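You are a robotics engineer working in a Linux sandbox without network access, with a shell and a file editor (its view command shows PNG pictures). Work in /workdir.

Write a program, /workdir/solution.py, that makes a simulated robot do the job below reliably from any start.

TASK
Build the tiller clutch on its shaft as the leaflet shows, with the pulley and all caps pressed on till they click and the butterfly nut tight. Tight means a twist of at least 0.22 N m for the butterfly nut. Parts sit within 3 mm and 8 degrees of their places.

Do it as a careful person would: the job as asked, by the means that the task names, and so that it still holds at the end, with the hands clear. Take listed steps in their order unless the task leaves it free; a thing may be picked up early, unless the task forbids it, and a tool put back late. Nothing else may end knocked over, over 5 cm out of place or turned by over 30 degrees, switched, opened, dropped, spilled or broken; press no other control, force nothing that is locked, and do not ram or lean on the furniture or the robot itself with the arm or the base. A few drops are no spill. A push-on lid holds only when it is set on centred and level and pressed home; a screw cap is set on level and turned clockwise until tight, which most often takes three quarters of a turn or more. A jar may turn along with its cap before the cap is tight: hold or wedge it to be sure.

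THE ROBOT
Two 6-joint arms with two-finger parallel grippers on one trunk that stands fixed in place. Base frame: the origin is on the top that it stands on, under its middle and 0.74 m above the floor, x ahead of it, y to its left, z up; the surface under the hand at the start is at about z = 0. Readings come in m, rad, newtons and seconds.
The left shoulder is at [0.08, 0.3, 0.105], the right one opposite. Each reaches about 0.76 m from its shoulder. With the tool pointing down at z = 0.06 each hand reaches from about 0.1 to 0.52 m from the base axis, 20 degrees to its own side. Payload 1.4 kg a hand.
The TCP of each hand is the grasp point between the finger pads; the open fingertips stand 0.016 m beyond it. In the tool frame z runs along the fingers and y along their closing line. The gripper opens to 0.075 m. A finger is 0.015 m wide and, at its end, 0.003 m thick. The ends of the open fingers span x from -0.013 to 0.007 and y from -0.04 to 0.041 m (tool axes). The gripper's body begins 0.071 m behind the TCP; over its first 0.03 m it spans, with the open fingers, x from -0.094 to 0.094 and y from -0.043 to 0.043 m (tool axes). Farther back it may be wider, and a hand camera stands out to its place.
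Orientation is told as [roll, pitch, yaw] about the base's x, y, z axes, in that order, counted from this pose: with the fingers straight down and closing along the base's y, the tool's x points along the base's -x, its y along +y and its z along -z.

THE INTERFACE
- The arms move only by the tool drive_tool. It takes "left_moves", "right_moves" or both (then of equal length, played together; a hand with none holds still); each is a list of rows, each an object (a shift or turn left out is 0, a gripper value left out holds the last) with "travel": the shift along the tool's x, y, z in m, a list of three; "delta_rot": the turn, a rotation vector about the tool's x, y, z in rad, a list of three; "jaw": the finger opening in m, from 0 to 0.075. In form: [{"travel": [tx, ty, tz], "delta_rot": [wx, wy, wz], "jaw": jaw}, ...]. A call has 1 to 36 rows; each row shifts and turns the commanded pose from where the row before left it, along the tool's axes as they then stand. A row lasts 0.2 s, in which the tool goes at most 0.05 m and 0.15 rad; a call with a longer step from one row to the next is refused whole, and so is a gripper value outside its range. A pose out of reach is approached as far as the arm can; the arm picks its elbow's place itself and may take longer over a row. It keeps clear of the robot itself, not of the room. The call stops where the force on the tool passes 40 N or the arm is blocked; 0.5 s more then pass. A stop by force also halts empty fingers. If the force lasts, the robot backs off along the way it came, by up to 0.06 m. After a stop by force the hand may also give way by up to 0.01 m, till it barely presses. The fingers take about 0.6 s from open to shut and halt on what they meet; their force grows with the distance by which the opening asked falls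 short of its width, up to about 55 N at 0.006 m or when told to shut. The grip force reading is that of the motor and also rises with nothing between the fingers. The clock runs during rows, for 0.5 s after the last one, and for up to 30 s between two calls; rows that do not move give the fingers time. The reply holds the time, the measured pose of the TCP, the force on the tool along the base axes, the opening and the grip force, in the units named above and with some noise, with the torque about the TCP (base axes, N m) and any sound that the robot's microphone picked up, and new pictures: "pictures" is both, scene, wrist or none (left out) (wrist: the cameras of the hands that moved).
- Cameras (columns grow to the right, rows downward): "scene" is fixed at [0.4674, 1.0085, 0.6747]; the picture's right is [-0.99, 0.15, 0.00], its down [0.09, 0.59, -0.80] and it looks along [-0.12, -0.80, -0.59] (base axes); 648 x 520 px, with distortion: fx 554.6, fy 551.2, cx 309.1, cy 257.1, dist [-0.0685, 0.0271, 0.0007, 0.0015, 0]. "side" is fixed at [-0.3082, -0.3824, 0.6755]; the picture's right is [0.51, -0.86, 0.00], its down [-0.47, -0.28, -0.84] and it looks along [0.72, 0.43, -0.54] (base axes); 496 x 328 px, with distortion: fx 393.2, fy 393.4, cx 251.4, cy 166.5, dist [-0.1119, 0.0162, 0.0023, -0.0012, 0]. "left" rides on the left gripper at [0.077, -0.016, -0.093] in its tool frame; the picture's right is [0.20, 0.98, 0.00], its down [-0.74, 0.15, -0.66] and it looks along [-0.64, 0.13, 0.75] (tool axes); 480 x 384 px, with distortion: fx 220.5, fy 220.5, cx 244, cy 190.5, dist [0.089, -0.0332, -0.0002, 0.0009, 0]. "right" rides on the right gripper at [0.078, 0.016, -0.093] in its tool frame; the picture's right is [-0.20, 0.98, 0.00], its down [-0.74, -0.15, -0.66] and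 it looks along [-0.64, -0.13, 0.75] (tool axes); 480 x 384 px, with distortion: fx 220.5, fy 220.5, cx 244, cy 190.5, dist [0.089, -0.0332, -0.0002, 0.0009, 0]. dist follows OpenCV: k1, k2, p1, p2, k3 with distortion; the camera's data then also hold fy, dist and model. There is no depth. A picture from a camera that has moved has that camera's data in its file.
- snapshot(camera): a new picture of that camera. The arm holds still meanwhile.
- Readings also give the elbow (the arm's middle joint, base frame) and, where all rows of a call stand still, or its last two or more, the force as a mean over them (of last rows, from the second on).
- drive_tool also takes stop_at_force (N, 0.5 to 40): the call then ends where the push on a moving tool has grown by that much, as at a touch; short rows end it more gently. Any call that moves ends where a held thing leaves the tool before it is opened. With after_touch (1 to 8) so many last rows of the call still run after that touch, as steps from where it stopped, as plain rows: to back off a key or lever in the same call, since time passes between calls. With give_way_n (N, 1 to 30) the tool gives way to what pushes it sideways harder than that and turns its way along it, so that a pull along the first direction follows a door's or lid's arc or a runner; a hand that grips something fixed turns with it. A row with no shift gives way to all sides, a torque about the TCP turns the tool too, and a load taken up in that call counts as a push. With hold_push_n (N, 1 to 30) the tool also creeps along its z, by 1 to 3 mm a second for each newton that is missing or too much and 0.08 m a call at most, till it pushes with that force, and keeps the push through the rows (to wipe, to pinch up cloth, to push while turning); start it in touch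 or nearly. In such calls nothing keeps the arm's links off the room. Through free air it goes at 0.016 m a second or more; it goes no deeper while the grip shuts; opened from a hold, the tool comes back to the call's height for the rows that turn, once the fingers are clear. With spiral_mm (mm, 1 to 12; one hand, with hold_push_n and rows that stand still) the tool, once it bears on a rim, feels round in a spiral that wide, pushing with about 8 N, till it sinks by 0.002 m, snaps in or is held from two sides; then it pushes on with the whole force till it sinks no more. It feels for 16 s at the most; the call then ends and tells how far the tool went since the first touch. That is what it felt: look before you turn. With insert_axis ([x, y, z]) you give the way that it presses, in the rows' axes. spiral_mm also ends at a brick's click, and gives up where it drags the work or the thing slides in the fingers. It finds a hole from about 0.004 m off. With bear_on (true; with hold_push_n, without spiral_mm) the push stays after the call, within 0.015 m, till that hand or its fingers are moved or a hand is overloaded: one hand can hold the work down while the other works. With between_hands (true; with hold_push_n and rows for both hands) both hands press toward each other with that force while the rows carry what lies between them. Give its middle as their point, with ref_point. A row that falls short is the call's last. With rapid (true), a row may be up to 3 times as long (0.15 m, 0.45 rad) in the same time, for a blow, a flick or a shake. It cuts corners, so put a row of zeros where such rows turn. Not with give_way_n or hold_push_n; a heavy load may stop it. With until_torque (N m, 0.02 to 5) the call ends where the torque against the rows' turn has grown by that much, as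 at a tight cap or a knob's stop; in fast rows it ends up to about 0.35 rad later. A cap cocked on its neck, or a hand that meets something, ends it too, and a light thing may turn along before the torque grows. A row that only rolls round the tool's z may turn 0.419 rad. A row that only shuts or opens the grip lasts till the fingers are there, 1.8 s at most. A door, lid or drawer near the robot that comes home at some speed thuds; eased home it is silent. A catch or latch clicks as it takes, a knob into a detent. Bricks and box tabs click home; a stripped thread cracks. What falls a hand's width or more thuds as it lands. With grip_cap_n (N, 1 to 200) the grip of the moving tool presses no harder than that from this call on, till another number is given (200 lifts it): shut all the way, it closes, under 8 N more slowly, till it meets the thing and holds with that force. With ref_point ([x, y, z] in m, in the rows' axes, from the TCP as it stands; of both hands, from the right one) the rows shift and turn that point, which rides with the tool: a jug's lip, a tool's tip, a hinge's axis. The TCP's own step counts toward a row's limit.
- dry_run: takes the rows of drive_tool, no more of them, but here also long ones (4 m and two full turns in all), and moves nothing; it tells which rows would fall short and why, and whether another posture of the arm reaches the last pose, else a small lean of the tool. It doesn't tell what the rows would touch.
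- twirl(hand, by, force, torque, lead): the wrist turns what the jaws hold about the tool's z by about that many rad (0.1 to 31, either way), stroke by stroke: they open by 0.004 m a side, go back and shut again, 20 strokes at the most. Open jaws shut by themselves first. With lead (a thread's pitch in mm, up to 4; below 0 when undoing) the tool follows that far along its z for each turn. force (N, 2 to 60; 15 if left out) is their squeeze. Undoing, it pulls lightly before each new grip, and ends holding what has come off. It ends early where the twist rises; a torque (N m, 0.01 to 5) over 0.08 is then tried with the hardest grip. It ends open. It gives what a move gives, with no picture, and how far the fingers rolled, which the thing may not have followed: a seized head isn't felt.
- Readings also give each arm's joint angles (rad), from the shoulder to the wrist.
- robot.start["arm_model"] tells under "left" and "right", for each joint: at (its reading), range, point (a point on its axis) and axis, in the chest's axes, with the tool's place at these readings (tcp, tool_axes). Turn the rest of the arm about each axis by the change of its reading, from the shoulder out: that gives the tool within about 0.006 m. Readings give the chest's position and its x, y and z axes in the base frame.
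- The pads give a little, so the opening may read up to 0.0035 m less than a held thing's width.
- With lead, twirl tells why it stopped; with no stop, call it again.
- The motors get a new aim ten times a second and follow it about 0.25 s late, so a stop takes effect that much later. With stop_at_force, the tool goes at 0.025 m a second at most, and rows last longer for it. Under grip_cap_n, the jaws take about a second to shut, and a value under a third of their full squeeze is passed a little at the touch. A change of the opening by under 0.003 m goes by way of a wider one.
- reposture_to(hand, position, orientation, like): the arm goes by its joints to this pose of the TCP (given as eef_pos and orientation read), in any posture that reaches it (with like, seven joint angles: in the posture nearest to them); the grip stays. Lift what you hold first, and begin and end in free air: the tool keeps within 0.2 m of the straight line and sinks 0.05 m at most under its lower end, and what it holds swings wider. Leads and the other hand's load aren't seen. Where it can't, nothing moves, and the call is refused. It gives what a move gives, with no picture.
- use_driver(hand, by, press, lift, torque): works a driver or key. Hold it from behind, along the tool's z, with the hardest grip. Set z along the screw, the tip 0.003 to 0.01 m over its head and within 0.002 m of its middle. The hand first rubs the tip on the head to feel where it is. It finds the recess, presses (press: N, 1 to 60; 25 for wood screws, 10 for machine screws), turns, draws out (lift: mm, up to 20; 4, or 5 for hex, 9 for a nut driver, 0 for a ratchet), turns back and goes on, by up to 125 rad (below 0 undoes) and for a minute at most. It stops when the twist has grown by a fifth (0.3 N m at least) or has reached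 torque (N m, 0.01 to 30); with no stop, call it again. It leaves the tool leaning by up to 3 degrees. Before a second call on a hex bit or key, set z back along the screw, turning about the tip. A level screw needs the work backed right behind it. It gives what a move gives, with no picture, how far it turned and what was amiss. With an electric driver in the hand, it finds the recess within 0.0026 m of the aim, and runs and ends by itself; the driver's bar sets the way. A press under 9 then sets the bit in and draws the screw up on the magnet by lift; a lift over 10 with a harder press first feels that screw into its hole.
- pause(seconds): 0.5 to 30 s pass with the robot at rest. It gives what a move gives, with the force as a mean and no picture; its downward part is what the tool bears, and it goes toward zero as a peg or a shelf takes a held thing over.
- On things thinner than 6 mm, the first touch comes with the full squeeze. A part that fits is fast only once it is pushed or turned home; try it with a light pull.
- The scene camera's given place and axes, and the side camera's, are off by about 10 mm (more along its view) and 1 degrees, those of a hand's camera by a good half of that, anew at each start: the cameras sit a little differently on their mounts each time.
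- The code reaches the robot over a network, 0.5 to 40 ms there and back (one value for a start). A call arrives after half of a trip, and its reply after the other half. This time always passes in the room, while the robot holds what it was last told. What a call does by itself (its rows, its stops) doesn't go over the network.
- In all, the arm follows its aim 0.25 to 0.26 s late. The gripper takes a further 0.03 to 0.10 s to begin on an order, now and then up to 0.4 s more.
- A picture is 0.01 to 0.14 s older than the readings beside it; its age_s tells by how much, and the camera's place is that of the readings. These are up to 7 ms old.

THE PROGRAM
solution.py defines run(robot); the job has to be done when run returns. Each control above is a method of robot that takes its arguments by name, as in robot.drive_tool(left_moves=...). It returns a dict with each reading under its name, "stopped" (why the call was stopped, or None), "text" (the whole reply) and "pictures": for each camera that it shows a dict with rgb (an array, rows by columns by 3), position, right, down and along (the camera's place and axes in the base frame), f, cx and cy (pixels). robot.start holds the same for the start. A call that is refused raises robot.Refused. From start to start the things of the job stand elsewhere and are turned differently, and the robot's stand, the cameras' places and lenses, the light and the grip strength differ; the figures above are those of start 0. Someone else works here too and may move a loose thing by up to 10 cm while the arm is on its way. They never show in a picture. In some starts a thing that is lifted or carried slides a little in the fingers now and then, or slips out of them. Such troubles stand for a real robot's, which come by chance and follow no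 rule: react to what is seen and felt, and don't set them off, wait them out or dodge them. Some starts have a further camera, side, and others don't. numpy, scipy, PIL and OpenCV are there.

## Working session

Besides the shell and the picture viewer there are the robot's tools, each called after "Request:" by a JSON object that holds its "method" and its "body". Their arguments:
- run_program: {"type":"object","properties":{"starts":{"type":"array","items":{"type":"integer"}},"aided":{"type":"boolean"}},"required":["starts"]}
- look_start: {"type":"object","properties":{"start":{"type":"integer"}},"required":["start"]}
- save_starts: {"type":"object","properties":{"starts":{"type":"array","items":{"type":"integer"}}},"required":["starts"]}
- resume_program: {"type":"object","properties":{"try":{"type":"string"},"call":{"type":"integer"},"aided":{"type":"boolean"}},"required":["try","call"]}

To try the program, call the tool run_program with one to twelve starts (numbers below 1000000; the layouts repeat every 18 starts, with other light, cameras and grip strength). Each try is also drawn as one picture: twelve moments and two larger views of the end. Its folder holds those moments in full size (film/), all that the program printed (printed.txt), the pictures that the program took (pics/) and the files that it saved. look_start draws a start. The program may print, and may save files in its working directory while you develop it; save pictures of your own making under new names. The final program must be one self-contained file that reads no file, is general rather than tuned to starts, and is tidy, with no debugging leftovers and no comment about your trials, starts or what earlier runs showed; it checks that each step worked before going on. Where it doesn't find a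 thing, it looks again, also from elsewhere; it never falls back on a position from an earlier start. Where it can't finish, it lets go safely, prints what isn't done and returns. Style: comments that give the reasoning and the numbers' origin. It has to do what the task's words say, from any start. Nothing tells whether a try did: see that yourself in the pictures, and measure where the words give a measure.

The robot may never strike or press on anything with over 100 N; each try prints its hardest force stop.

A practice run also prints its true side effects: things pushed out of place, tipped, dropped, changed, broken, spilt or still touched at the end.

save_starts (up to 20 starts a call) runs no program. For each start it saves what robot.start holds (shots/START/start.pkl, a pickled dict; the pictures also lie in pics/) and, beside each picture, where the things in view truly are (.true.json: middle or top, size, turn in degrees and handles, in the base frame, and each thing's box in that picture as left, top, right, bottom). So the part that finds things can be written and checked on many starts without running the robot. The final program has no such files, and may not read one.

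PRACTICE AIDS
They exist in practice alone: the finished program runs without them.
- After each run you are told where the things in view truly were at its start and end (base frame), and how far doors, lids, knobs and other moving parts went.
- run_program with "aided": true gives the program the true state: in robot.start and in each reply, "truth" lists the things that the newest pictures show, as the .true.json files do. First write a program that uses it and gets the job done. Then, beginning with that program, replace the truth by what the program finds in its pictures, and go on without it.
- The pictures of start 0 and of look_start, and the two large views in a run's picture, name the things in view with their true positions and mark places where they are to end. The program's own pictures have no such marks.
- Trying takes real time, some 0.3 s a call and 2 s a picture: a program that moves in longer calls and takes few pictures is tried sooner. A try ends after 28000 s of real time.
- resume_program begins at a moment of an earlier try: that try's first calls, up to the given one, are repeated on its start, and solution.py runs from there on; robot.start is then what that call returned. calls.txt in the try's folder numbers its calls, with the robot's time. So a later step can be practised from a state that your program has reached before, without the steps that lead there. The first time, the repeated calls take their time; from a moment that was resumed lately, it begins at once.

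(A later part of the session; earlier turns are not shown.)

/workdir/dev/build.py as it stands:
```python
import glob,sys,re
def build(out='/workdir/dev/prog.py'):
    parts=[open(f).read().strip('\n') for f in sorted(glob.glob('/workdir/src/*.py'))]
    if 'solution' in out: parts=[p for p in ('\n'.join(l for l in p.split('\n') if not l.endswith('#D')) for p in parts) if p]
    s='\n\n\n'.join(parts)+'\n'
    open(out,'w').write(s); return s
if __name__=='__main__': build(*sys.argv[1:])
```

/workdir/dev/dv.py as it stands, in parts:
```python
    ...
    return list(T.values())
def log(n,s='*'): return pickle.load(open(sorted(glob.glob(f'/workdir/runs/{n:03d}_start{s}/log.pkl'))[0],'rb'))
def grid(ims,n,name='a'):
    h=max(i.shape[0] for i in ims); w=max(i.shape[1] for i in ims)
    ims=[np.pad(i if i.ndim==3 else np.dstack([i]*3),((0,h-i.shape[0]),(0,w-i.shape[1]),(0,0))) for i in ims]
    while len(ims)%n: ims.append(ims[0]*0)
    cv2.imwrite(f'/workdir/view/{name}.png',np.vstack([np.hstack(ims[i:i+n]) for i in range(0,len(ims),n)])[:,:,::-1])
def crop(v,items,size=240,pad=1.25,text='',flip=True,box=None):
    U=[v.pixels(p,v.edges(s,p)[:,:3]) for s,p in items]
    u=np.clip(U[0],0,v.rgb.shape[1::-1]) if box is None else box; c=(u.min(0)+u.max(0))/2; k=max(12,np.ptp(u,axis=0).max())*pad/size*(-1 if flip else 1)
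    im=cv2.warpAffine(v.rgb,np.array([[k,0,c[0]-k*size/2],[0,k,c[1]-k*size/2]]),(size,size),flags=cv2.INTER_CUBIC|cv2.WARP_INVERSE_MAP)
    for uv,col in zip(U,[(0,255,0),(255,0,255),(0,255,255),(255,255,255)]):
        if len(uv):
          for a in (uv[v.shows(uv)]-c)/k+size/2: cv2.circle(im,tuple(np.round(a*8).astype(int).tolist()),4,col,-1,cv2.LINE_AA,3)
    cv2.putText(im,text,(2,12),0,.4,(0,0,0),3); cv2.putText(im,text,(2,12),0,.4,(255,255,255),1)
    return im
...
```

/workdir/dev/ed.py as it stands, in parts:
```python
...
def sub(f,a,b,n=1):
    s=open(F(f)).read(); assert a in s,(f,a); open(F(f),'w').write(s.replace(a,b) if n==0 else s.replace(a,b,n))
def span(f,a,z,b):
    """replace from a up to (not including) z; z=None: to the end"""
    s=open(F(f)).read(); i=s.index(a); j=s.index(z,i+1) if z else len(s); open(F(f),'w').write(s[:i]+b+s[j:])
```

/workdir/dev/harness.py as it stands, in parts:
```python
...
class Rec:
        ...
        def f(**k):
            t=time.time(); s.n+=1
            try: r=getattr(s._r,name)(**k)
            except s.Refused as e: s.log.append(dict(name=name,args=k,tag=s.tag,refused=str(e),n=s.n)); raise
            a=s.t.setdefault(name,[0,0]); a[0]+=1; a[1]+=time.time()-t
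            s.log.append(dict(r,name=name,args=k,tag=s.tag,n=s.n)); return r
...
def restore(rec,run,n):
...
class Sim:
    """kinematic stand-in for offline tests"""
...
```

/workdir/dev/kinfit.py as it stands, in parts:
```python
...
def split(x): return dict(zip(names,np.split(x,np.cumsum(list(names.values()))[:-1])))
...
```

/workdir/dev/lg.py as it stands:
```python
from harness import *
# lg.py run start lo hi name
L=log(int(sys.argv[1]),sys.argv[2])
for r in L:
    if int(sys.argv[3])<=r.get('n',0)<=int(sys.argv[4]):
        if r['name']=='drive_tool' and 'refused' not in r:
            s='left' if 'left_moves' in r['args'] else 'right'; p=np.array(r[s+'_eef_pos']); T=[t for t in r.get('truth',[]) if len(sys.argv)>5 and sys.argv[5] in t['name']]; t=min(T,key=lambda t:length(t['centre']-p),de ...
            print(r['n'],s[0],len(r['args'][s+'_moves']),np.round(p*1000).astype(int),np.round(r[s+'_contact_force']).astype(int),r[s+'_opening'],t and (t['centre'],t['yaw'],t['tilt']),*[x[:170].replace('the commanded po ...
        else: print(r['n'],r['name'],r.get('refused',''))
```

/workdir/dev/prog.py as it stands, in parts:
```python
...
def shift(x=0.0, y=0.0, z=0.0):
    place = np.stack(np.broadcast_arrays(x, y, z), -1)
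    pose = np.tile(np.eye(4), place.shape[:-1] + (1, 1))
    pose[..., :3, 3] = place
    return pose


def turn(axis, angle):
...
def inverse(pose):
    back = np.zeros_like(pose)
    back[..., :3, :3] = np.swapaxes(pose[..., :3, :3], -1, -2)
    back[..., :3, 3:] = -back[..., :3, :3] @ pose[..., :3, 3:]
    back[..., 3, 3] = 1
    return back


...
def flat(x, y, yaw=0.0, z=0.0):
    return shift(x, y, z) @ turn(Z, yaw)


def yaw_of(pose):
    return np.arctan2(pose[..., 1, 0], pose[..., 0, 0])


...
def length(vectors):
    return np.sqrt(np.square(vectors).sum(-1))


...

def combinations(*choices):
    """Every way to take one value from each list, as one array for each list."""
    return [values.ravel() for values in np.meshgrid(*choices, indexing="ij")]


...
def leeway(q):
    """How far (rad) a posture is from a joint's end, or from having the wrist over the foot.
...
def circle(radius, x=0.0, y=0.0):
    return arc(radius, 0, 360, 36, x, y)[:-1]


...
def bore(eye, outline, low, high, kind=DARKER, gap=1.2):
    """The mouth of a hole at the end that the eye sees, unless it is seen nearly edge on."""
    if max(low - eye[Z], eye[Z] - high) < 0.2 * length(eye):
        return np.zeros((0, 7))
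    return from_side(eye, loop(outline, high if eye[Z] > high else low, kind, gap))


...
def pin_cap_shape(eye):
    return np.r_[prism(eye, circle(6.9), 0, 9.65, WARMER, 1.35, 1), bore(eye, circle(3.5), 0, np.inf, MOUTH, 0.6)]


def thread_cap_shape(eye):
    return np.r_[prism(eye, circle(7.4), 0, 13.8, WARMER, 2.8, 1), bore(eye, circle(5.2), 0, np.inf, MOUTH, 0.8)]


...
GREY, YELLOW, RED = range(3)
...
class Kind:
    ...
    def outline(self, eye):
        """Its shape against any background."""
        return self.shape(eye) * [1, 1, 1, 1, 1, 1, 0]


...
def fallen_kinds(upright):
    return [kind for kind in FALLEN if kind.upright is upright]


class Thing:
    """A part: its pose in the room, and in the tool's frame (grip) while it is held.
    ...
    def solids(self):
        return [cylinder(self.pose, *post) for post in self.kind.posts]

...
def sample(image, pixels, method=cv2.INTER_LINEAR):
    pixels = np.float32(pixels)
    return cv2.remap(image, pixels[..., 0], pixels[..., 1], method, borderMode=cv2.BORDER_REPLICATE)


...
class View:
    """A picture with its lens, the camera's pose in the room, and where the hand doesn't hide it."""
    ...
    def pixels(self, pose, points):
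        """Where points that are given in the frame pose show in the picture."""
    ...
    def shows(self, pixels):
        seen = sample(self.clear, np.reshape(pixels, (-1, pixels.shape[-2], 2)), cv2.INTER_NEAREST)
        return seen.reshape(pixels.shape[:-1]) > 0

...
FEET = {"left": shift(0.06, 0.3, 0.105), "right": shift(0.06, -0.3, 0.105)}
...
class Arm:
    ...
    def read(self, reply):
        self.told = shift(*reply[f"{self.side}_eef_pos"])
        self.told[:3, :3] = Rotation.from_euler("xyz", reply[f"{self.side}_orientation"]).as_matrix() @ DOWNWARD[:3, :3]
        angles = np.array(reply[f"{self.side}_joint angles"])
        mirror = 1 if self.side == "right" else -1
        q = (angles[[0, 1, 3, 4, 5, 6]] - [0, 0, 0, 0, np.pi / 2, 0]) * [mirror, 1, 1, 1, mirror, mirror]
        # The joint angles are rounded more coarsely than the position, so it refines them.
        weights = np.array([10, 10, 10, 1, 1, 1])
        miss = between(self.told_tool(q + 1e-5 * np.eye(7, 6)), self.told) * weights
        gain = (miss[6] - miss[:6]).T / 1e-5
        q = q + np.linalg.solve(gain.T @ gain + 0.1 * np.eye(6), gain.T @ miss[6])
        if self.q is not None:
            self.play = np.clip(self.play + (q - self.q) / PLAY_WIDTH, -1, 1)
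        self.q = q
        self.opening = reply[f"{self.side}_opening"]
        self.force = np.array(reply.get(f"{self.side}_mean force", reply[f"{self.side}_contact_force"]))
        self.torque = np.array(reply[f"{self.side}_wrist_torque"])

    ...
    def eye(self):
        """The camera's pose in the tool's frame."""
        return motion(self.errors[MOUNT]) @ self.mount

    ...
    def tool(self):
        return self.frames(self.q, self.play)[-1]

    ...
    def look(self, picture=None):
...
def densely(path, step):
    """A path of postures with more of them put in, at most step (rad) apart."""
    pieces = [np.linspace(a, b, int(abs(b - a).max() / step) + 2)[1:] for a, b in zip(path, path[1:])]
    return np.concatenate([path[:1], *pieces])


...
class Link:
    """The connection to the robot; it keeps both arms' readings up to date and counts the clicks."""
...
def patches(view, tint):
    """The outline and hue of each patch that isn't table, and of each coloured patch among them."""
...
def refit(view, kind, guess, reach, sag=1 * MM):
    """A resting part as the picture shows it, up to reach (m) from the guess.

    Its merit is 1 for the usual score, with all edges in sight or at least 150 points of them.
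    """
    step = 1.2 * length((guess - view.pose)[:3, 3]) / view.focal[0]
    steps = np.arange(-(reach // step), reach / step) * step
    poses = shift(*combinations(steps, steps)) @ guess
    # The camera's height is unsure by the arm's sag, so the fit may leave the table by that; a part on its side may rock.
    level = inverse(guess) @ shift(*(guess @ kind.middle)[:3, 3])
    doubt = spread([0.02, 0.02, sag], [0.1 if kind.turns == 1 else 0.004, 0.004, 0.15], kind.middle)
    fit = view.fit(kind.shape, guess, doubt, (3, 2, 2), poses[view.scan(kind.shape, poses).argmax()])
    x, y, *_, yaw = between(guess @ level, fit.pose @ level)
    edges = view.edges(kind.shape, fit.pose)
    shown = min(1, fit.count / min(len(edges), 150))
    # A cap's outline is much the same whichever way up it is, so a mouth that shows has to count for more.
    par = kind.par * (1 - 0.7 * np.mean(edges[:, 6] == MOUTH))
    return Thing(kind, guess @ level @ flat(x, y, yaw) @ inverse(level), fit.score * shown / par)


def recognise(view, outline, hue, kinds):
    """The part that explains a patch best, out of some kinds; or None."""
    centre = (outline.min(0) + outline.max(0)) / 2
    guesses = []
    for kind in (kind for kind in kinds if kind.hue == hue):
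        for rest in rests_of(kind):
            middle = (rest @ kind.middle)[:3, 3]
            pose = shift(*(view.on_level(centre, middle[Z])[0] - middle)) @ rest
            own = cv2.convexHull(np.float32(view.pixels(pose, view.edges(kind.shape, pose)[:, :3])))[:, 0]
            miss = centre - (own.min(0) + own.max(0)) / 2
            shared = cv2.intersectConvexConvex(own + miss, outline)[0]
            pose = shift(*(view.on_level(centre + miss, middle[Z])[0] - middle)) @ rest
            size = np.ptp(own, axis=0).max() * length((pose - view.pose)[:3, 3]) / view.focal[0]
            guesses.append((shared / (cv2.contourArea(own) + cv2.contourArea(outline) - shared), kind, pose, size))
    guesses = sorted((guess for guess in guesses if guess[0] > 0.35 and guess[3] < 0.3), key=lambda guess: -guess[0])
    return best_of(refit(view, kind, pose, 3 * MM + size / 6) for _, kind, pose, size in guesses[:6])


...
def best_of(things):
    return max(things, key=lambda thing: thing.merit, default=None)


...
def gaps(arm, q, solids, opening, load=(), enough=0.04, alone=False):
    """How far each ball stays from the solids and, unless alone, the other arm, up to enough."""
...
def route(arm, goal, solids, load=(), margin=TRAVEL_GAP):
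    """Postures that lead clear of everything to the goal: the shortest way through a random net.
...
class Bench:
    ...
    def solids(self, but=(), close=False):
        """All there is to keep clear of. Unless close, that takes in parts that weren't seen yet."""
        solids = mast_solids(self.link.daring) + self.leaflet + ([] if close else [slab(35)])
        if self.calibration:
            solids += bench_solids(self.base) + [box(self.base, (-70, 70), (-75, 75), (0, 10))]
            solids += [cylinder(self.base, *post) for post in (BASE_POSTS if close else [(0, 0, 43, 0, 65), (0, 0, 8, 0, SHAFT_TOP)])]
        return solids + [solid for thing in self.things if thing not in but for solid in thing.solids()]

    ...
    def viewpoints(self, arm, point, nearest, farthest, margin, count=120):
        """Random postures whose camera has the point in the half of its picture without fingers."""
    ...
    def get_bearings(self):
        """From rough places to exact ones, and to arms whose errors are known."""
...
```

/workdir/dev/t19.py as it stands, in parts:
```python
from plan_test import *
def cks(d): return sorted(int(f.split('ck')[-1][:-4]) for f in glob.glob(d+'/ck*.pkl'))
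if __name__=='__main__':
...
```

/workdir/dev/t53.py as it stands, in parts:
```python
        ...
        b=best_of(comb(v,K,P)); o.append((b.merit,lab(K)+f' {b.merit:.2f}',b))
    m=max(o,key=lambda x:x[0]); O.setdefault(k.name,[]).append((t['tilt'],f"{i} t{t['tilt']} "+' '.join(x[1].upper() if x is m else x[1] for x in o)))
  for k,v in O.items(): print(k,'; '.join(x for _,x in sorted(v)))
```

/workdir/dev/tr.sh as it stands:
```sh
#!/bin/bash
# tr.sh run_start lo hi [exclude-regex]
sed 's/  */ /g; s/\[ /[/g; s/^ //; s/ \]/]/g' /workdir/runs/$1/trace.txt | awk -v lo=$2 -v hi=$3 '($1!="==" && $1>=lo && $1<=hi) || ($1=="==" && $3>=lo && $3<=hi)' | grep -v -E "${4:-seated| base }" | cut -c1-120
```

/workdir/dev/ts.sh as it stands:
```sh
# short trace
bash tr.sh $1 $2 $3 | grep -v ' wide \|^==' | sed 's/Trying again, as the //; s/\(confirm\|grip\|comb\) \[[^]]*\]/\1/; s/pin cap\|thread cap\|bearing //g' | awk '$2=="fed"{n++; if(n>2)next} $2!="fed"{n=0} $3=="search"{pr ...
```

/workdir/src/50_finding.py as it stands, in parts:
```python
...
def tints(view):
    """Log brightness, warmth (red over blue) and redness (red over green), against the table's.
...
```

```bash
cd /workdir/dev && bash ts.sh 047_start102 60 200; bash ts.sh 047_start108 80 160; bash ts.sh 047_start107 70 160; python3 lg.py 47 102 0 7; python3 lg.py 47 108 0 5;  python3 lg.py 47 108 19 23
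```

```text
63 ! shoe is no longer there.;64 plan shoe right 4.9 0.4 [0.42 -0.19] ;68 confirm 1.07 T[450 -176 7] y29 t0;72 closed [-1.1 0.2 -0.3] 0.0633 T[450 -176 7] y29 t0;74 grip 0.86 T[448 -176 50] y29 t0;77 grip 0.74 T[410 80 84] y65 t1;82 fed [0. -0.1 -1.6] [2.7 2.3 1.2] T[412 82 52] y65 t0;85 plan shoe right 7.0 0.1 [0.07 0.06] ;89 confirm 0.94 T[78 90 7] y76 t0;93 closed [0.2 -0.7 -0.1] 0.0219 T[80 92 7] y78 t0;96 ! fingers didn't get the shoe.;s s 105 plan shoe right 8.1 0.1 [0.07 0.07] ;109 confirm 0.92 T[80 92 7] y78 t0;113 closed [0.7 0.4 -1.1] 0.0204 T[80 96 7] y71 t0;115 grip 0.6 T[79 97 48] y71 t1;118 down [-0.5 -0.8 0.7] [0.6 -0.6 5.7] T[188 -82 7] y-23 t1;121 plan shoe right 7.9 0.1 [0.16 -0.07] ;125 confirm 1.07 T[188 -82 7] y-23 t0;128 closed [-0.7 1. 0.2] 0.0219 T[189 -82 7] y-28 t1;131 ! fingers didn't get the shoe.;s 135 plan shoe right 8.9 0.1 [0.16 -0.07] ;139 confirm 1.04 T[189 -82 7] y-28 t0;142 closed [1.4 0.5 1.5] 0.0222 T[189 -82 7] y-31 t0;145 ! fingers didn't get the shoe.;s s 152 comb 0.87 T[370 52 52] y-175 t0;152 plan shoe right F0 6.9 0.8 [0.39 -0.01] ;156 confirm 0.16 T[370 52 52] y-175 t0;156 ! shoe doesn't show where it was.;s 160 comb 0.83 T[370 52 52] y-175 t0;160 plan shoe right F0 inf 1.2 [0.46 0.1] ;160 ! Looking again, as no hand gets at the shoe where it seems to lie.;s s s s 172 plan shoe right 11.0 0.2 [0.16 -0.07] ;176 confirm 1.05 T[189 -82 7] y-31 t0;180 closed [0.2 0.1 0.7] 0.0219 T[190 -81 7] y-34 t0;183 ! fingers didn't get the shoe.;s s s 193 comb 0.83 T[370 52 52] y-175 t0;193 plan shoe right F0 inf 1.2 [0.46 0.15] ;193 ! Looking again, as no hand gets at the shoe where it seems to lie.;s s s 
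80 plan shoe left 7.4 0.4 [0.56 0.5] ;84 confirm 1.03 T[548 530 7] y116 t0;89 closed [0.3 0.7 -0.3] 0.0216 T[547 530 7] y118 t0;92 ! fingers didn't get the shoe.;s s 99 plan shoe left 8.5 0.5 [0.56 0.51] ;103 confirm 1.01 T[547 530 7] y117 t0;108 closed [0.1 0.2 -0.1] 0.0218 T[547 530 7] y118 t0;111 ! fingers didn't get the shoe.;s 116 plan shoe left 9.4 0.4 [0.56 0.51] ;120 confirm 1.03 T[547 530 7] y118 t0;124 closed [0.7 0.6 1.4] 0.0216 T[547 532 7] y120 t1;127 ! fingers didn't get the shoe.;s 131 plan shoe left 10.4 0.4 [0.56 0.51] ;135 confirm 1.02 T[547 532 7] y120 t0;138 closed [0.8 -0.5 1.6] 0.0218 T[547 533 7] y122 t0;141 ! fingers didn't get the shoe.;s 145 plan shoe left 11.7 0.6 [0.56 0.51] ;149 confirm 1.01 T[547 532 7] y122 t0;153 closed [-0.8 -0.4 -0.6] 0.0218 T[547 533 7] y124 t0;156 ! fingers didn't get the shoe.;s s 
71 confirm 1.01 T[455 -56 7] y90 t0;74 closed [-0.1 0.5 0.2] 0.0632 T[455 -56 7] y90 t0;75 ! right arm didn't get through (stopped in row 5 (right hand): the held thing lef;76 plan shoe right 5.2 0.5 [0.43 -0.13] ;80 confirm 0.97 T[408 -143 7] y-149 t0;85 closed [0.4 -0.1 0.3] 0.0634 T[408 -142 7] y-149 t0;87 grip 0.77 T[406 -143 51] y-149 t0;88 ! right arm didn't get through (stopped in row 9 (right hand): the held thing lef;89 plan shoe left 5.3 0.4 [0.48 -0.1] ;94 confirm 0.91 T[466 -72 7] y125 t0;94 ! shoe needs another grip than it seemed.;95 plan shoe right 8.1 0.3 [0.49 -0.1] ;100 confirm 0.99 T[466 -72 7] y125 t0;110 closed [-1.3 -0.3 0.6] 0.0632 T[467 -72 7] y125 t0;112 grip 0.79 T[466 -72 51] y125 t0;115 grip 0.73 T[368 52 87] y-175 t0;123 fed [0.6 -0.2 -0.5] [1. 1.3 2.5] T[371 52 52] y-174 t1;s 129 plan shoe left F0 inf 1.2 [0.6 -0.14] ;129 ! Looking again, as no hand gets at the shoe where it seems to lie.;s 132 comb 0.98 T[371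 52 52] y-174 t0;132 plan shoe left F3 10.7 0.1 [0.42 -0.] ;137 confirm 0.49 T[417 31 52] y-55 t0;137 ! shoe needs another grip than it seemed.;138 ! Recovering by other means, as the left arm can't reach there.;138 plan shoe right F3 13.4 0.9 [0.42 -0.] ;143 confirm 0.89 T[417 31 52] y-55 t0;149 ! right arm didn't get through (it fell short).;151 plan shoe left F3 12.7 0.1 [0.42 -0.] ;156 confirm 0.49 T[417 31 52] y-55 t0;156 ! shoe needs another grip than it seemed.;157 ! Recovering by other means, as the left arm can't reach there.;157 plan shoe left F3 inf 1.2 [0.42 -0.] ;157 ! Looking again, as no hand gets at the shoe where it seems to lie.;s s 
19 l 18 [360 111 102] [1 0 0] 0.075 None
20 snapshot 
21 l 27 [212 404 306] [1 0 1] 0.075 None
22 l 13 [531 307 114] [-1  1  0] 0.075 None
23 l 3 [532 307 114] [-1  0  0] 0.075 NoneTraceback (most recent call last):
  File "/workdir/dev/lg.py", line 9, in <module>
    else: print(r['n'],r['name'],r.get('refused',''))
                ~^^^^^
KeyError: 'n'
Traceback (most recent call last):
  File "/workdir/dev/lg.py", line 9, in <module>
    else: print(r['n'],r['name'],r.get('refused',''))
                ~^^^^^
KeyError: 'n'
```

```bash
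cd /workdir/dev && python3 - <<'E'
from dv import *
ims=[]
for s in (102,108):
    fs=sorted(glob.glob(f'/workdir/runs/047_start{s}/film/*')); print(fs[:3],len(fs))
    ims+=[cv2.imread(fs[i])[:,:,::-1] for i in (1,)]
    P=log(47,s)[0]['pictures']; print(list(P))
    ims+=[np.uint8(P['left' if s==102 else 'right']['rgb'])]
grid(ims,2)
E
```

```text
['/workdir/runs/047_start102/film/00_0s.png', '/workdir/runs/047_start102/film/01_33s.png', '/workdir/runs/047_start102/film/02_75s.png'] 12
['scene', 'right', 'left', 'side']
['/workdir/runs/047_start108/film/00_0s.png', '/workdir/runs/047_start108/film/01_43s.png', '/workdir/runs/047_start108/film/02_115s.png'] 12
['scene', 'right', 'left', 'side']
```

View /workdir/view/a.png

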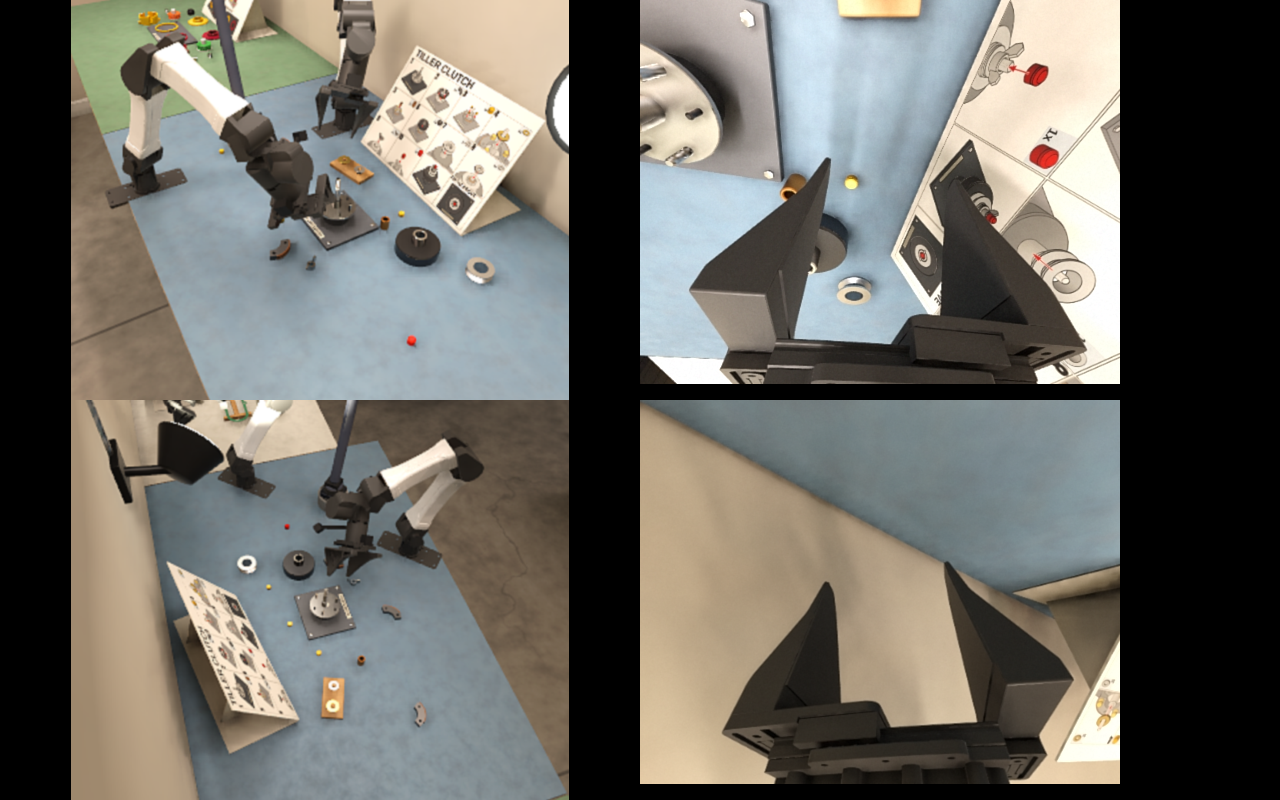

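```bash
cd /workdir/dev && cat ed.py; grep -h -B5 ' down ' ../runs/045_start{13,88,86}/trace.txt | grep -v 'wide\|^--' | sed 's/  */ /g; s/\[ /[/g' | grep -A4 'F[1245]' | grep -v '^--' | cut -c1-100 | head -70; python3 - <<'E'
from dv import *
L=log(45,13)
r=[r for r in L if r.get('n')==454][0]
print([t for t in r['truth'] if 'cap' in t['name']][-1])
E
```

```text
import glob
def F(f): return glob.glob('/workdir/src/'+f+'*')[0]
def sub(f,a,b,n=1):
    s=open(F(f)).read(); assert a in s,(f,a); open(F(f),'w').write(s.replace(a,b) if n==0 else s.replace(a,b,n))
def span(f,a,z,b):
    """replace from a up to (not including) z; z=None: to the end"""
    s=open(F(f)).read(); i=s.index(a); j=s.index(z,i+1) if z else len(s); open(F(f),'w').write(s[:i]+b+s[j:])
 225 plan pin cap right F4 4.7 0.7 [0.5 -0.05] 
 230 confirm [0.4 0.9 0. 0. 0. 1.8] 1.3 T[503 -48 5] y136 t180
 233 closed [0.1 0.5 0.1] 0.0128 T[503 -47 5] y137 t180
 235 grip [0. -0.3 -0.9 -0. 0.1 0. ] 0.38 T[503 -48 46] y137 t180
 238 down [0.6 0.4 0.3] [0.8 -1.5 2.3] T[183 -119 8] y40 t106
 241 plan pin cap left F1 5.2 0.6 [0.18 -0.12] 
 246 confirm [-5.3 -0.1 0. 0. -0. 0.4] 0.97 T[183 -121 7] y30 t90
 249 closed [0.4 -0.2 0. ] 0.0128 T[183 -121 8] y29 t90
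 251 grip [0.7 0. 1. 0. 0. 0. ] 0.94 T[184 -122 50] y29 t90
 254 down [0.4 2.2 8. ] [-0.2 3.6 6.2] T[182 -116 14] y-124 t15
 348 plan pin cap right F4 5.7 0.6 [0.42 -0. ] 
 352 confirm [-2.2 0.4 0. 0. 0. 1.6] 0.91 T[422 0 5] y-17 t180
 355 closed [0.4 0.3 0.3] 0.0129 T[423 1 5] y-17 t177
 357 grip [0.8 0.6 -1.4 0. 0. -0. ] 0.68 T[422 0 45] y-18 t178
 360 down [0.9 0.4 -0.4] [-1.4 -1.4 2.8] T[461 -161 9] y102 t104
 363 plan pin cap right F1 9.9 0.5 [0.46 -0.16] 
 367 confirm [0. -0. 0. 0. 0. -0.3] 1.19 T[459 -162 7] y112 t90
 370 closed [0.6 0.6 -0.2] 0.0126 T[459 -162 8] y112 t90
 372 grip [-1.5 0.4 1.6 0. -0.1 -0.3] 0.77 T[459 -163 51] y112 t90
 375 down [-0.2 -0.1 0.4] [0. -0.1 3.1] T[382 -118 7] y150 t90
 384 plan pin cap right F1 7.0 0.7 [0.38 -0.12] 
 389 confirm [-0. 0. 0. 0. 0. 0.9] 0.93 T[382 -118 7] y150 t90
 392 closed [1.5 -0.2 0.7] 0.0126 T[383 -119 7] y151 t88
 394 grip [1.2 -0.1 -0.2 -0. 0. -0.1] 0.89 T[383 -119 53] y151 t88
 397 down [0.5 -1.1 2.1] [-1.9 -0.1 2.7] T[422 -199 7] y165 t162
 405 plan pin cap right F4 7.1 0.7 [0.42 -0.2 ] 
 409 confirm [0.8 -1.2 0. 0. 0. -0.9] 1.27 T[421 -195 5] y160 t180
 412 closed [-0. -0. -0.3] 0.0125 T[421 -195 5] y160 t180
 414 grip [-0.4 -0.3 -0.4 -0. 0.1 0. ] 0.72 T[422 -195 50] y160 t180
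 417 down [-0. -0.2 0.6] [0. -0.3 2.5] T[421 -238 8] y-109 t106
 420 plan pin cap right F1 10.2 0.1 [0.42 -0.24] 
 424 confirm [-2.9 1.6 0. 0. -0. 0.6] 0.97 T[421 -235 7] y-150 t90
 427 closed [-0.2 1.3 1.3] 0.0128 T[420 -235 7] y-153 t89
 429 grip [0.1 -0. -0.1 0. 0. -0. ] 0.94 T[420 -235 52] y-153 t89
 432 down [-0.6 0.1 0.6] [-1.7 0. 1.9] T[383 -318 7] y86 t89
 435 plan pin cap right F1 7.4 0.6 [0.38 -0.32] 
 439 confirm [-0. -0. 0. 0. 0. 0.] 0.97 T[383 -318 7] y90 t90
 442 closed [1.4 0.2 0.9] 0.0126 T[383 -319 7] y88 t89
 444 grip [2.1 -0.1 0.9 -0. 0. -0. ] 0.85 T[383 -320 54] y89 t90
 447 down [1.4 -1. 6.9] [-0.2 -2.3 10.3] T[383 -241 13] y-88 t15
 500 plan thread cap right F5 9.9 0.0 [0.42 -0.27] 
 504 confirm [1.6 0.1 0. 0. 0. -2.4] 1.11 T[419 -270 7] y31 t180
 507 closed [0.2 -0.3 0.9] 0.014 T[419 -271 7] y31 t178
 509 grip [1. -0.2 1.2 -0. -0.1 0. ] 0.5 T[420 -271 50] y31 t178
 512 down [-0.6 -1.7 2. ] [-0.6 0.5 3. ] T[304 -519 7] y31 t179
 616 plan thread cap right F2 11.1 0.1 [0.4 -0.34] 
 620 confirm [0.7 0.1 0. 0. 0. 0.1] 1.08 T[404 -340 8] y102 t90
 623 closed [0. 0.1 1.3] 0.014 T[404 -340 8] y102 t90
 625 grip [-0.4 -0.1 0.6 -0. -0.1 0.1] 0.78 T[403 -340 53] y102 t90
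 628 down [-0.1 -1.4 0.4] [-0.5 -0.2 5.8] T[144 -83 8] y170 t91
 649 plan thread cap left F2 4.9 0.6 [0.14 -0.12] 
 653 confirm [-0. 0. 0. 0. 0. 0.2] 0.91 T[145 -119 7] y-170 t90
 656 closed [-0.1 -0.7 0.3] 0.014 T[145 -119 7] y-170 t90
 658 grip [1.5 -0. 1.1 -0. 0. 0.1] 0.92 T[146 -118 51] y-170 t90
 661 down [0.3 -0.1 6.5] [0.3 0.6 12.1] T[146 78 15] y-60 t16
 553 plan pin cap left F4 5.8 0.7 [0.18 -0.04] 
 557 confirm [0.1 0. 0. 0. 0. -3.9] 1.3 T[183 -40 5] y61 t180
 561 closed [0.7 -0.9 -1.1] 0.0128 T[182 -40 5] y61 t179
 563 grip [-0.7 -0. -0.9 0. 0. 0. ] 0.7 T[182 -42 51] y61 t178
 566 down [0.4 -1. -0.9] [-0.2 0.1 2. ] T[187 1 8] y141 t106
 569 plan pin cap left F1 6.8 0.6 [0.18 0. ] 
 574 confirm [-4.8 3.2 0. 0. 0. -0.4] 0.72 T[190 1 7] y130 t90
 578 closed [-0.6 0.2 0.4] 0.0128 T[190 1 7] y130 t90
 580 grip [-1.2 0. 0.7 -0. 0. -0. ] 0.7 T[190 1 51] y130 t90
 583 down [0.6 -1.1 -0.3] [-0.6 0.8 2.2] T[223 -80 7] y171 t15
{'name': 'thread cap', 'centre': [0.294, -0.151, 0.007], 'size': [0.015, 0.015, 0.014], 'yaw': -9.0, 'tilt': 0, 'foot_top_z': [0.0, 0.014]}
```

```bash
cd /workdir/dev && sed -i 's/    u=np.clip(U\[0\],0/    if not len(U[0]): return np.zeros((size,size,3),np.uint8)\n    u=np.clip(U[0],0/' dv.py && cat > mkset.py <<'E'
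from full import *
# dataset of hand views with the true things near the camera
def views_of(d):
    L=pickle.load(open(d+'/log.pkl','rb')); cks=sorted(glob.glob(d+'/ck*.pkl'),key=lambda f:int(f.split('/ck')[-1][:-4]))
    if not cks: return
    b=pickle.load(open(cks[0],'rb')); n0=int(cks[0].split('/ck')[-1][:-4]); b.link.daring=0
    for r in L:
        for a in b.arms:
            if a.side+'_eef_pos' in r: a.read(r)
        if r['name']=='snapshot' and r['args']['camera'] in FEET and r['n']>n0:
            a=[a for a in b.arms if a.side==r['args']['camera']][0]; pic=r['pictures'][a.side]; v=a.look(pic); yield r,pic,v,b
def load(f):
    for tag,pic,pose,clear,base,T in pickle.load(open(f,'rb')):
        v=View(pic,pose); v.clear=np.unpackbits(clear).reshape(v.clear.shape); yield tag,v,base,T
if __name__=='__main__':
    D=[]
    for g in sys.argv[2:]:
      for d in sorted(glob.glob(f'/workdir/runs/{g}*')):
        for r,pic,v,b in views_of(d):
            D.append((d.split('/')[-1].replace('_start','/')+':'+str(r['n']),pic,v.pose,np.packbits(v.clear),b.base,r.get('truth',[])))
    pickle.dump(D,open(sys.argv[1],'wb')); print(len(D))
E
python3 mkset.py set1.pkl 044 045 047_start107
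cat > t60.py <<'E'
from mkset import *
# caps resting on the table, by true tilt
C=[]; rng=np.random.default_rng(0)
for tag,v,base,T in load('set1.pkl'):
    for t in T:
        c=np.array(t['centre'])
        if 'cap' in t['name'] and c[2]<.009 and length(c-v.pose[:3,3])<.34:
            px=v.pixels(shift(*c),np.r_[np.eye(3),-np.eye(3)]*.008)
            if not v.shows(px).all(): continue
            if t['tilt']<5 and rng.random()>.15: continue
            P=[(o,h) for o,h in patches(v,tints(v)) if length(o.mean(0)-px.mean(0))<9 and h!=GREY]
            if P: C.append((tag,v,t,P[-1]))
pickle.dump(C,open('caps.pkl','wb'))
import collections; print(collections.Counter((t['name'],round(t['tilt']/90)) for _,_,t,_ in C))
E
python3 t60.py; grep -n "def tints" -A14 ../src/50_finding.py
```

```text
1046
Counter({('pin cap', 0): 55, ('pin cap', 2): 32, ('pin cap', 1): 28, ('thread cap', 0): 13, ('thread cap', 2): 9, ('thread cap', 1): 6})
6:def tints(view):
7-    """Log brightness, warmth (red over blue) and redness (red over green), against the table's.
8-
9-    The table is the bluest large area of any picture, and its hue is even through shadows, so
10-    it takes out each camera's exposure and colour cast.
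11-    """
12-    red, green, blue = np.moveaxis(np.log(cv2.GaussianBlur(np.float32(view.rgb), (0, 0), 0.7) + 8), 2, 0)
13-    tint = np.dstack([(red + green) / 2, red - blue, red - green])
14-    some = cv2.blur(tint, (7, 7))[::4, ::4][view.clear[::4, ::4] > 0]
15-    some = some[some[:, 0] >= min(np.log(55), some[:, 0].max())]
16-    return tint - np.median(some[some[:, 1] < np.percentile(some[:, 1], 3) + 0.12], 0)
17-
18-
19-def base_guesses(view):
20-    """The likeliest places of the base: a grey plate with table round it and a white label."""
```

```bash
cd /workdir/dev && cat > t61.py <<'E'
from mkset import *
C=pickle.load(open('caps.pkl','rb')); C.sort(key=lambda c:(round(c[2]['tilt']/90),c[2]['name']))
ims=[]
for i,(tag,v,t,(o,h)) in enumerate(C):
    if t['tilt']<5 and i%3: continue
    if t['tilt']>170 and i%2: continue
    c=o.mean(0); k=-.026*220/length(t['centre']-v.pose[:3,3])/90
    im=cv2.warpAffine(v.rgb,np.array([[k,0,c[0]-k*45],[0,k,c[1]-k*45]]),(90,90),flags=cv2.INTER_CUBIC|cv2.WARP_INVERSE_MAP)
    cv2.putText(im,f"{i} t{t['tilt']}",(1,10),0,.35,(0,0,0)); ims.append(im)
grid(ims,13)
E
python3 t61.py
```

```text
(no output)
```

View /workdir/view/a.png

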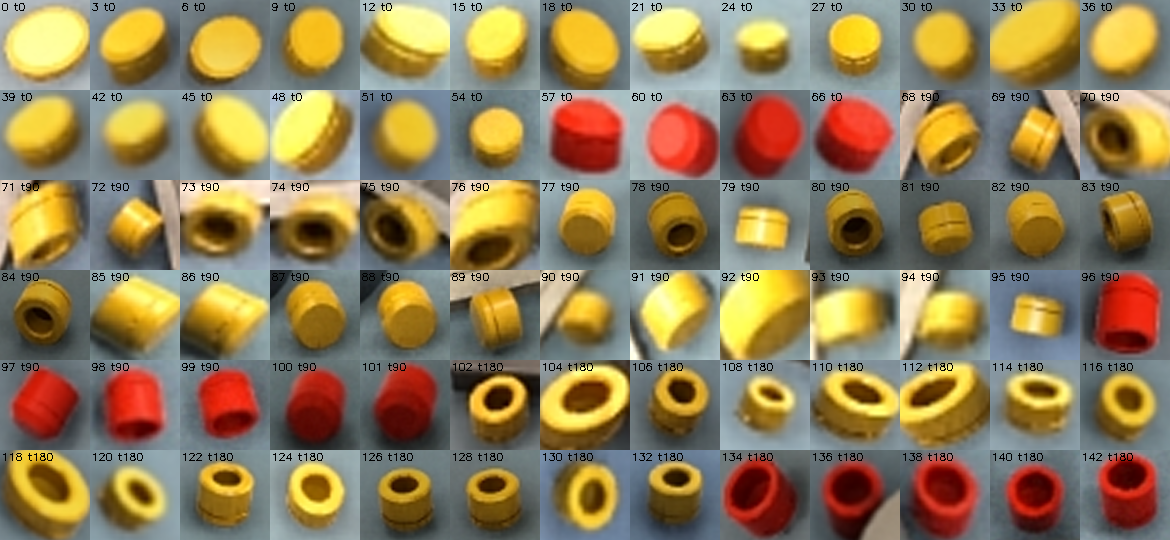

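```bash
cd /workdir/dev && python3 - <<'E'
from ed import *
sub('25','bore(eye, circle(5.2), 0, np.inf, MOUTH, 0.8)','bore(eye, circle(4.9), 0, np.inf, MOUTH, 1.5)')
sub('25','bore(eye, circle(3.5), 0, np.inf, MOUTH, 0.6)','bore(eye, circle(3.5), 0, np.inf, MOUTH)')
span('55','    edges = view.edges(kind.shape, fit.pose)','def recognise','''    merit = fit.score / kind.par * min(1, fit.count / np.clip(len(view.edges(kind.shape, fit.pose)), 1, 150))
    # A cap's outline is much the same either way round, so its mouth has to tell.
    if kind.upright in (PIN_CAP, THREAD_CAP):
        reverse = fit.pose @ kind.middle @ turn(Y, np.pi) @ inverse(kind.middle)
        merit += hollowness(view, kind, fit.pose) - 2 * max(hollowness(view, kind, reverse), 0)
    return Thing(kind, guess @ level @ flat(x, y, yaw) @ inverse(level), merit)


def hollowness(view, kind, pose):
    """From -0.2 for a closed end to 0.2 for a hole, where a cap has its mouth; 0 if that is out of sight.

    A mouth is darker than its rim by 40 % or so.
    """
    edges = view.edges(kind.shape, pose)
    mouth = edges[edges[:, 6] == MOUTH, :3]
    if not len(mouth):
        return 0.0
    pixels = view.pixels(pose, mouth.mean(0) + np.multiply.outer([0.55, 1.3], mouth - mouth.mean(0)))
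    inside, rim = sample(view.colours, pixels)[..., 0] + 1
    return np.clip(0.8 - np.percentile(inside, 35) / np.median(rim), -0.2, 0.2) * view.shows(pixels).all()


''')
span('55','    return best_of(refit(view, kind, pose, 3 * MM + size / 6)','def comb','''    # The six best, and those nearly as good of each way that the likeliest part may lie.
    ways = [kind for kind in kinds if guesses and kind.upright is guesses[0][1].upright]
    more = [[i for i, guess in enumerate(guesses) if guess[1] is kind and guess[0] > guesses[0][0] - 0.2][:6] for kind in ways]
    guesses = [guess for i, guess in enumerate(guesses) if i < 6 or i in sum(more, [])]
    return best_of(refit(view, kind, pose, 3 * MM + size / 6) for _, kind, pose, size in guesses)


''')
E
cat > t62.py <<'E'
from mkset import *
C=pickle.load(open('caps.pkl','rb')); C.sort(key=lambda c:(round(c[2]['tilt']/90),c[2]['name']))
M=[]
for i,(tag,v,t,(o,h)) in enumerate(C):
    up=PIN_CAP if 'pin' in t['name'] else THREAD_CAP; K=[up]+fallen_kinds(up); k=round(t['tilt']/90)
    R=[recognise(v,o,up.hue,[x]) for x in K]; m=np.array([r.merit if r else 0 for r in R]); mar=m[k]-np.delete(m,k).max()
    a=recognise(v,o,h,STANDING+K[1:]); M.append((k,m[k],mar,bool(a and a.kind is K[k])))
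    if mar<.06 or m[k]<.8 or not M[-1][3]: print(i,k,m,a and (a.kind.name,a.kind.turns),round(length(t['centre']-v.pose[:3,3]),2),end=' | ')
M=np.array(M); print()
for k in range(3): print(k,np.percentile(M[M[:,0]==k,1:3],[10,50],axis=0).T.ravel(),M[M[:,0]==k,3].mean())
E
python3 t62.py
```

```text
20 0 [0.51 0.74 0.15] ('pin cap', 1) 0.32 | 36 0 [0.79 0.64 0.45] ('pin cap', 0) 0.22 | 38 0 [0.92 0.87 0.22] ('pin cap', 0) 0.29 | 40 0 [0.86 0.81 0.21] ('pin cap', 0) 0.27 | 41 0 [0.89 0.84 0.51] ('pin cap', 0) 0.26 | 49 0 [0.9  0.86 0.18] ('pin cap', 0) 0.31 | 50 0 [0.96 0.9  0.54] ('pin cap', 0) 0.32 | 72 1 [0.6  0.57 0.22] ('pin cap', 0) 0.23 | 90 1 [0.81 0.8  0.58] ('pin cap', 0) 0.32 | 93 1 [0.55 0.76 0.41] ('pin cap', 1) 0.34 | 94 1 [0.89 0.78 0.4 ] ('pin cap', 0) 0.34 | 95 1 [0.45 0.73 0.25] ('pin cap', 1) 0.18 | 101 1 [0.57 0.69 0.47] ('thread cap', 1) 0.16 | 103 2 [0 0 0] None 0.22 | 127 2 [0 0 0] None 0.17 | 135 2 [0.63 0.63 0.57] ('thread cap', 1) 0.2 | 
0 [0.89 1.01 0.08 0.19] 0.9852941176470589
1 [0.76 0.96 0.12 0.27] 0.9117647058823529
2 [0.92 1.12 0.17 0.33] 0.926829268292683
```

```bash
cd /workdir/dev && python3 - <<'E'
from ed import *
span('55','    # The six best, and those','def comb','''    # The six best are tried, and the likeliest part in all ways that it may lie with much the same outline.
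    guesses[6:] = [guess for guess in guesses[6:] if guess[1].upright is guesses[0][1].upright and guess[0] > guesses[0][0] - 0.15]
    return best_of(refit(view, kind, pose, 3 * MM + size / 6) for _, kind, pose, size in guesses)


''')
E
time python3 t62.py
cat > t63.py <<'E'
from full import *
L=log(47,102); b=restore(None,'047_start102',int(sorted(glob.glob('/workdir/runs/047_start102/ck*'),key=lambda f:int(f.split('ck')[-1][:-4]))[0].split('ck')[-1][:-4]))
a=b.arms[0]; print(a.q,a.tool[:3,3],[x.side for x in b.workers])
a0=Link(Sim(L[0])).arms[0]; print(a0.q,a0.tool[:3,3])
S=b.solids()
for i,s in enumerate(S):
    g=gaps(a,a.q,[s],WIDEST,alone=True)[0]
    if g[1:].min()<.035: print(i,s.pose[:3,3],s.half,g.argmin(),g.min())
for r in L[1:8]: print(r['n'],r['name'],list(r['args']),r.get('left_eef_pos'))
b.arms[1].q=TUCKED-[.6,0,0,0,0,0]
q=b.viewpoints(a,b.base[:3,3]+[0,0,.035],.19,.45,.05); print(len(q))
for g in q[:5]:
    try: print(len(route(a,g,S,(),.035)))
    except Setback as e: print(e)
E
python3 t63.py; head -8 ../runs/047_start102/trace.txt
```

```text
20 0 [0.51 0.74 0.15] ('pin cap', 1) 0.32 | 36 0 [0.79 0.64 0.45] ('pin cap', 0) 0.22 | 38 0 [0.92 0.87 0.22] ('pin cap', 0) 0.29 | 40 0 [0.86 0.82 0.21] ('pin cap', 0) 0.27 | 41 0 [0.89 0.84 0.51] ('pin cap', 0) 0.26 | 49 0 [0.9  0.86 0.18] ('pin cap', 0) 0.31 | 50 0 [0.96 0.92 0.54] ('pin cap', 0) 0.32 | 72 1 [0.6  0.76 0.22] ('pin cap', 1) 0.23 | 90 1 [0.81 0.81 0.58] ('pin cap', 1) 0.32 | 93 1 [0.55 0.76 0.41] ('pin cap', 1) 0.34 | 94 1 [0.89 0.85 0.4 ] ('pin cap', 0) 0.34 | 95 1 [0.45 0.73 0.25] ('pin cap', 1) 0.18 | 101 1 [0.57 0.69 0.47] ('thread cap', 1) 0.16 | 103 2 [0 0 0] None 0.22 | 127 2 [0 0 0] None 0.17 | 135 2 [0.63 0.63 0.57] ('thread cap', 1) 0.2 | 
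0 [0.89 1.01 0.07 0.15] 0.9852941176470589
1 [0.77 0.96 0.13 0.27] 0.9705882352941176
2 [0.92 1.12 0.17 0.31] 0.926829268292683
[-0.56 -0.4   2.07  0.74  0.2  -0.14] [0.29 0.12 0.17] ['right']
[-0.21  0.44  1.34  1.38  0.01 -0.2 ] [0.39 0.22 0.11]
1 drive_tool ['left_moves'] [0.244, 0.2995, 0.307]
2 drive_tool ['right_moves'] [0.244, 0.2995, 0.3072]
3 drive_tool ['left_moves'] [0.3165, 0.0164, 0.1566]
4 snapshot ['camera'] None
5 drive_tool ['left_moves'] [0.2878, 0.1119, 0.1833]
6 snapshot ['camera'] None
7 drive_tool ['right_moves'] [0.2874, 0.1122, 0.1819]
120
1
1
1
1
1
6 ! Leaving out a look, as the left arm finds no clear way.
6 ! Leaving out a look, as the left arm finds no clear way.
6 ! Leaving out a look, as the left arm finds no clear way.
6 ! Leaving out a look, as the left arm finds no clear way.
6 ! Leaving out a look, as the left arm finds no clear way.
6 ! Leaving out a look, as the left arm finds no clear way.
6 ! One arm stays where it is, as the left arm finds no clear way.
== ck 22 bearings 53
real	0m51.088s
user	0m51.023s
sys	0m0.236s
```

```bash
cd /workdir/dev && cat >> harness.py <<'E'
class Replay:
    """gives the logged replies back, up to a call"""
    Refused=KeyError
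    def __init__(s,L,upto,n=0): s.start=L[0]; s.L={r.get('n'):r for r in L}; s.n=n; s.upto=upto; s.log=[]
    def __getattr__(s,name):
        if name.startswith('_'): raise AttributeError(name)
        def f(**k):
            s.n+=1
            if s.n>s.upto: raise StopAsyncIteration
            assert s.L[s.n]['name']==name,(s.n,name); s.log.append(s.L[s.n]); return s.L[s.n]
        return f
E
cat > t63.py <<'E'
from harness import *
L=log(47,102); b=Bench(Replay(L,6)); R=[]
def rt(*a):
    R.append(a); return route(*a)
prog.route=rt
try: b.get_bearings()
except StopAsyncIteration: pass
a,goal,S,_,m=R[-1]; print(a.q,goal,m,a.errors[ZERO]/DEG,leeway(a.q))
for i,s in enumerate(S):
    g=gaps(a,densely(np.array([a.q,goal]),.15),[s],WIDEST,alone=True)[:,1:]
    if g.min()<.02: print(i,s.pose[:3,3],s.half,g.argmin(1)+1,g.min(1)*1000)
print(b.leaflet[1].pose[:3,3],yaw_of(b.leaflet[1].pose))
E
python3 t63.py | tail -8
```

```text
Leaving out a look, as the left arm finds no clear way.
Leaving out a look, as the left arm finds no clear way.
Leaving out a look, as the left arm finds no clear way.
Leaving out a look, as the left arm finds no clear way.
Leaving out a look, as the left arm finds no clear way.
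One arm stays where it is, as the left arm finds no clear way.
[-0.6  -0.56  1.55  1.41  0.   -0.01] [ 0.49  0.47  1.2   1.16 -0.71 -0.67] 0.035 [0. 0. 0. 0. 0. 0.] 0.12921642587864057
[0.37 0.37 0.  ] -0.027438523353160188
```

```bash
cd /workdir/dev && sed -i 's/R\[-1\]/R[-2]/' t63.py && cat >> t63.py <<'E'
P=densely(np.array([a.q,goal]),.15); g=gaps(a,P,[],WIDEST); print(g.argmin(1),g.min(1)*1000,leeway(P))
g=gaps(a,P,S,WIDEST); print(g[:,:3].T*1000)
E
python3 t63.py | tail -n +8
```

```text
[-0.56 -0.4   2.06  0.74  0.2  -0.14] [ 0.1  -0.55  1.55  1.4   0.    0.  ] 0.01 [-0.01 -0.23  0.08  2.07  0.16  0.18] 0.5359445969049378
[0.37 0.37 0.  ] -0.027438523353160188
[0 0 0 0 0 0] [40. 40. 40. 40. 40. 40.] [0.54 0.49 0.44 0.37 0.27 0.14]
[[ 7.05  6.21  5.62  5.3   5.23  5.4 ]
 [27.96 29.77 31.81 33.99 36.18 38.3 ]
 [40.   40.   40.   40.   40.   40.  ]]
```

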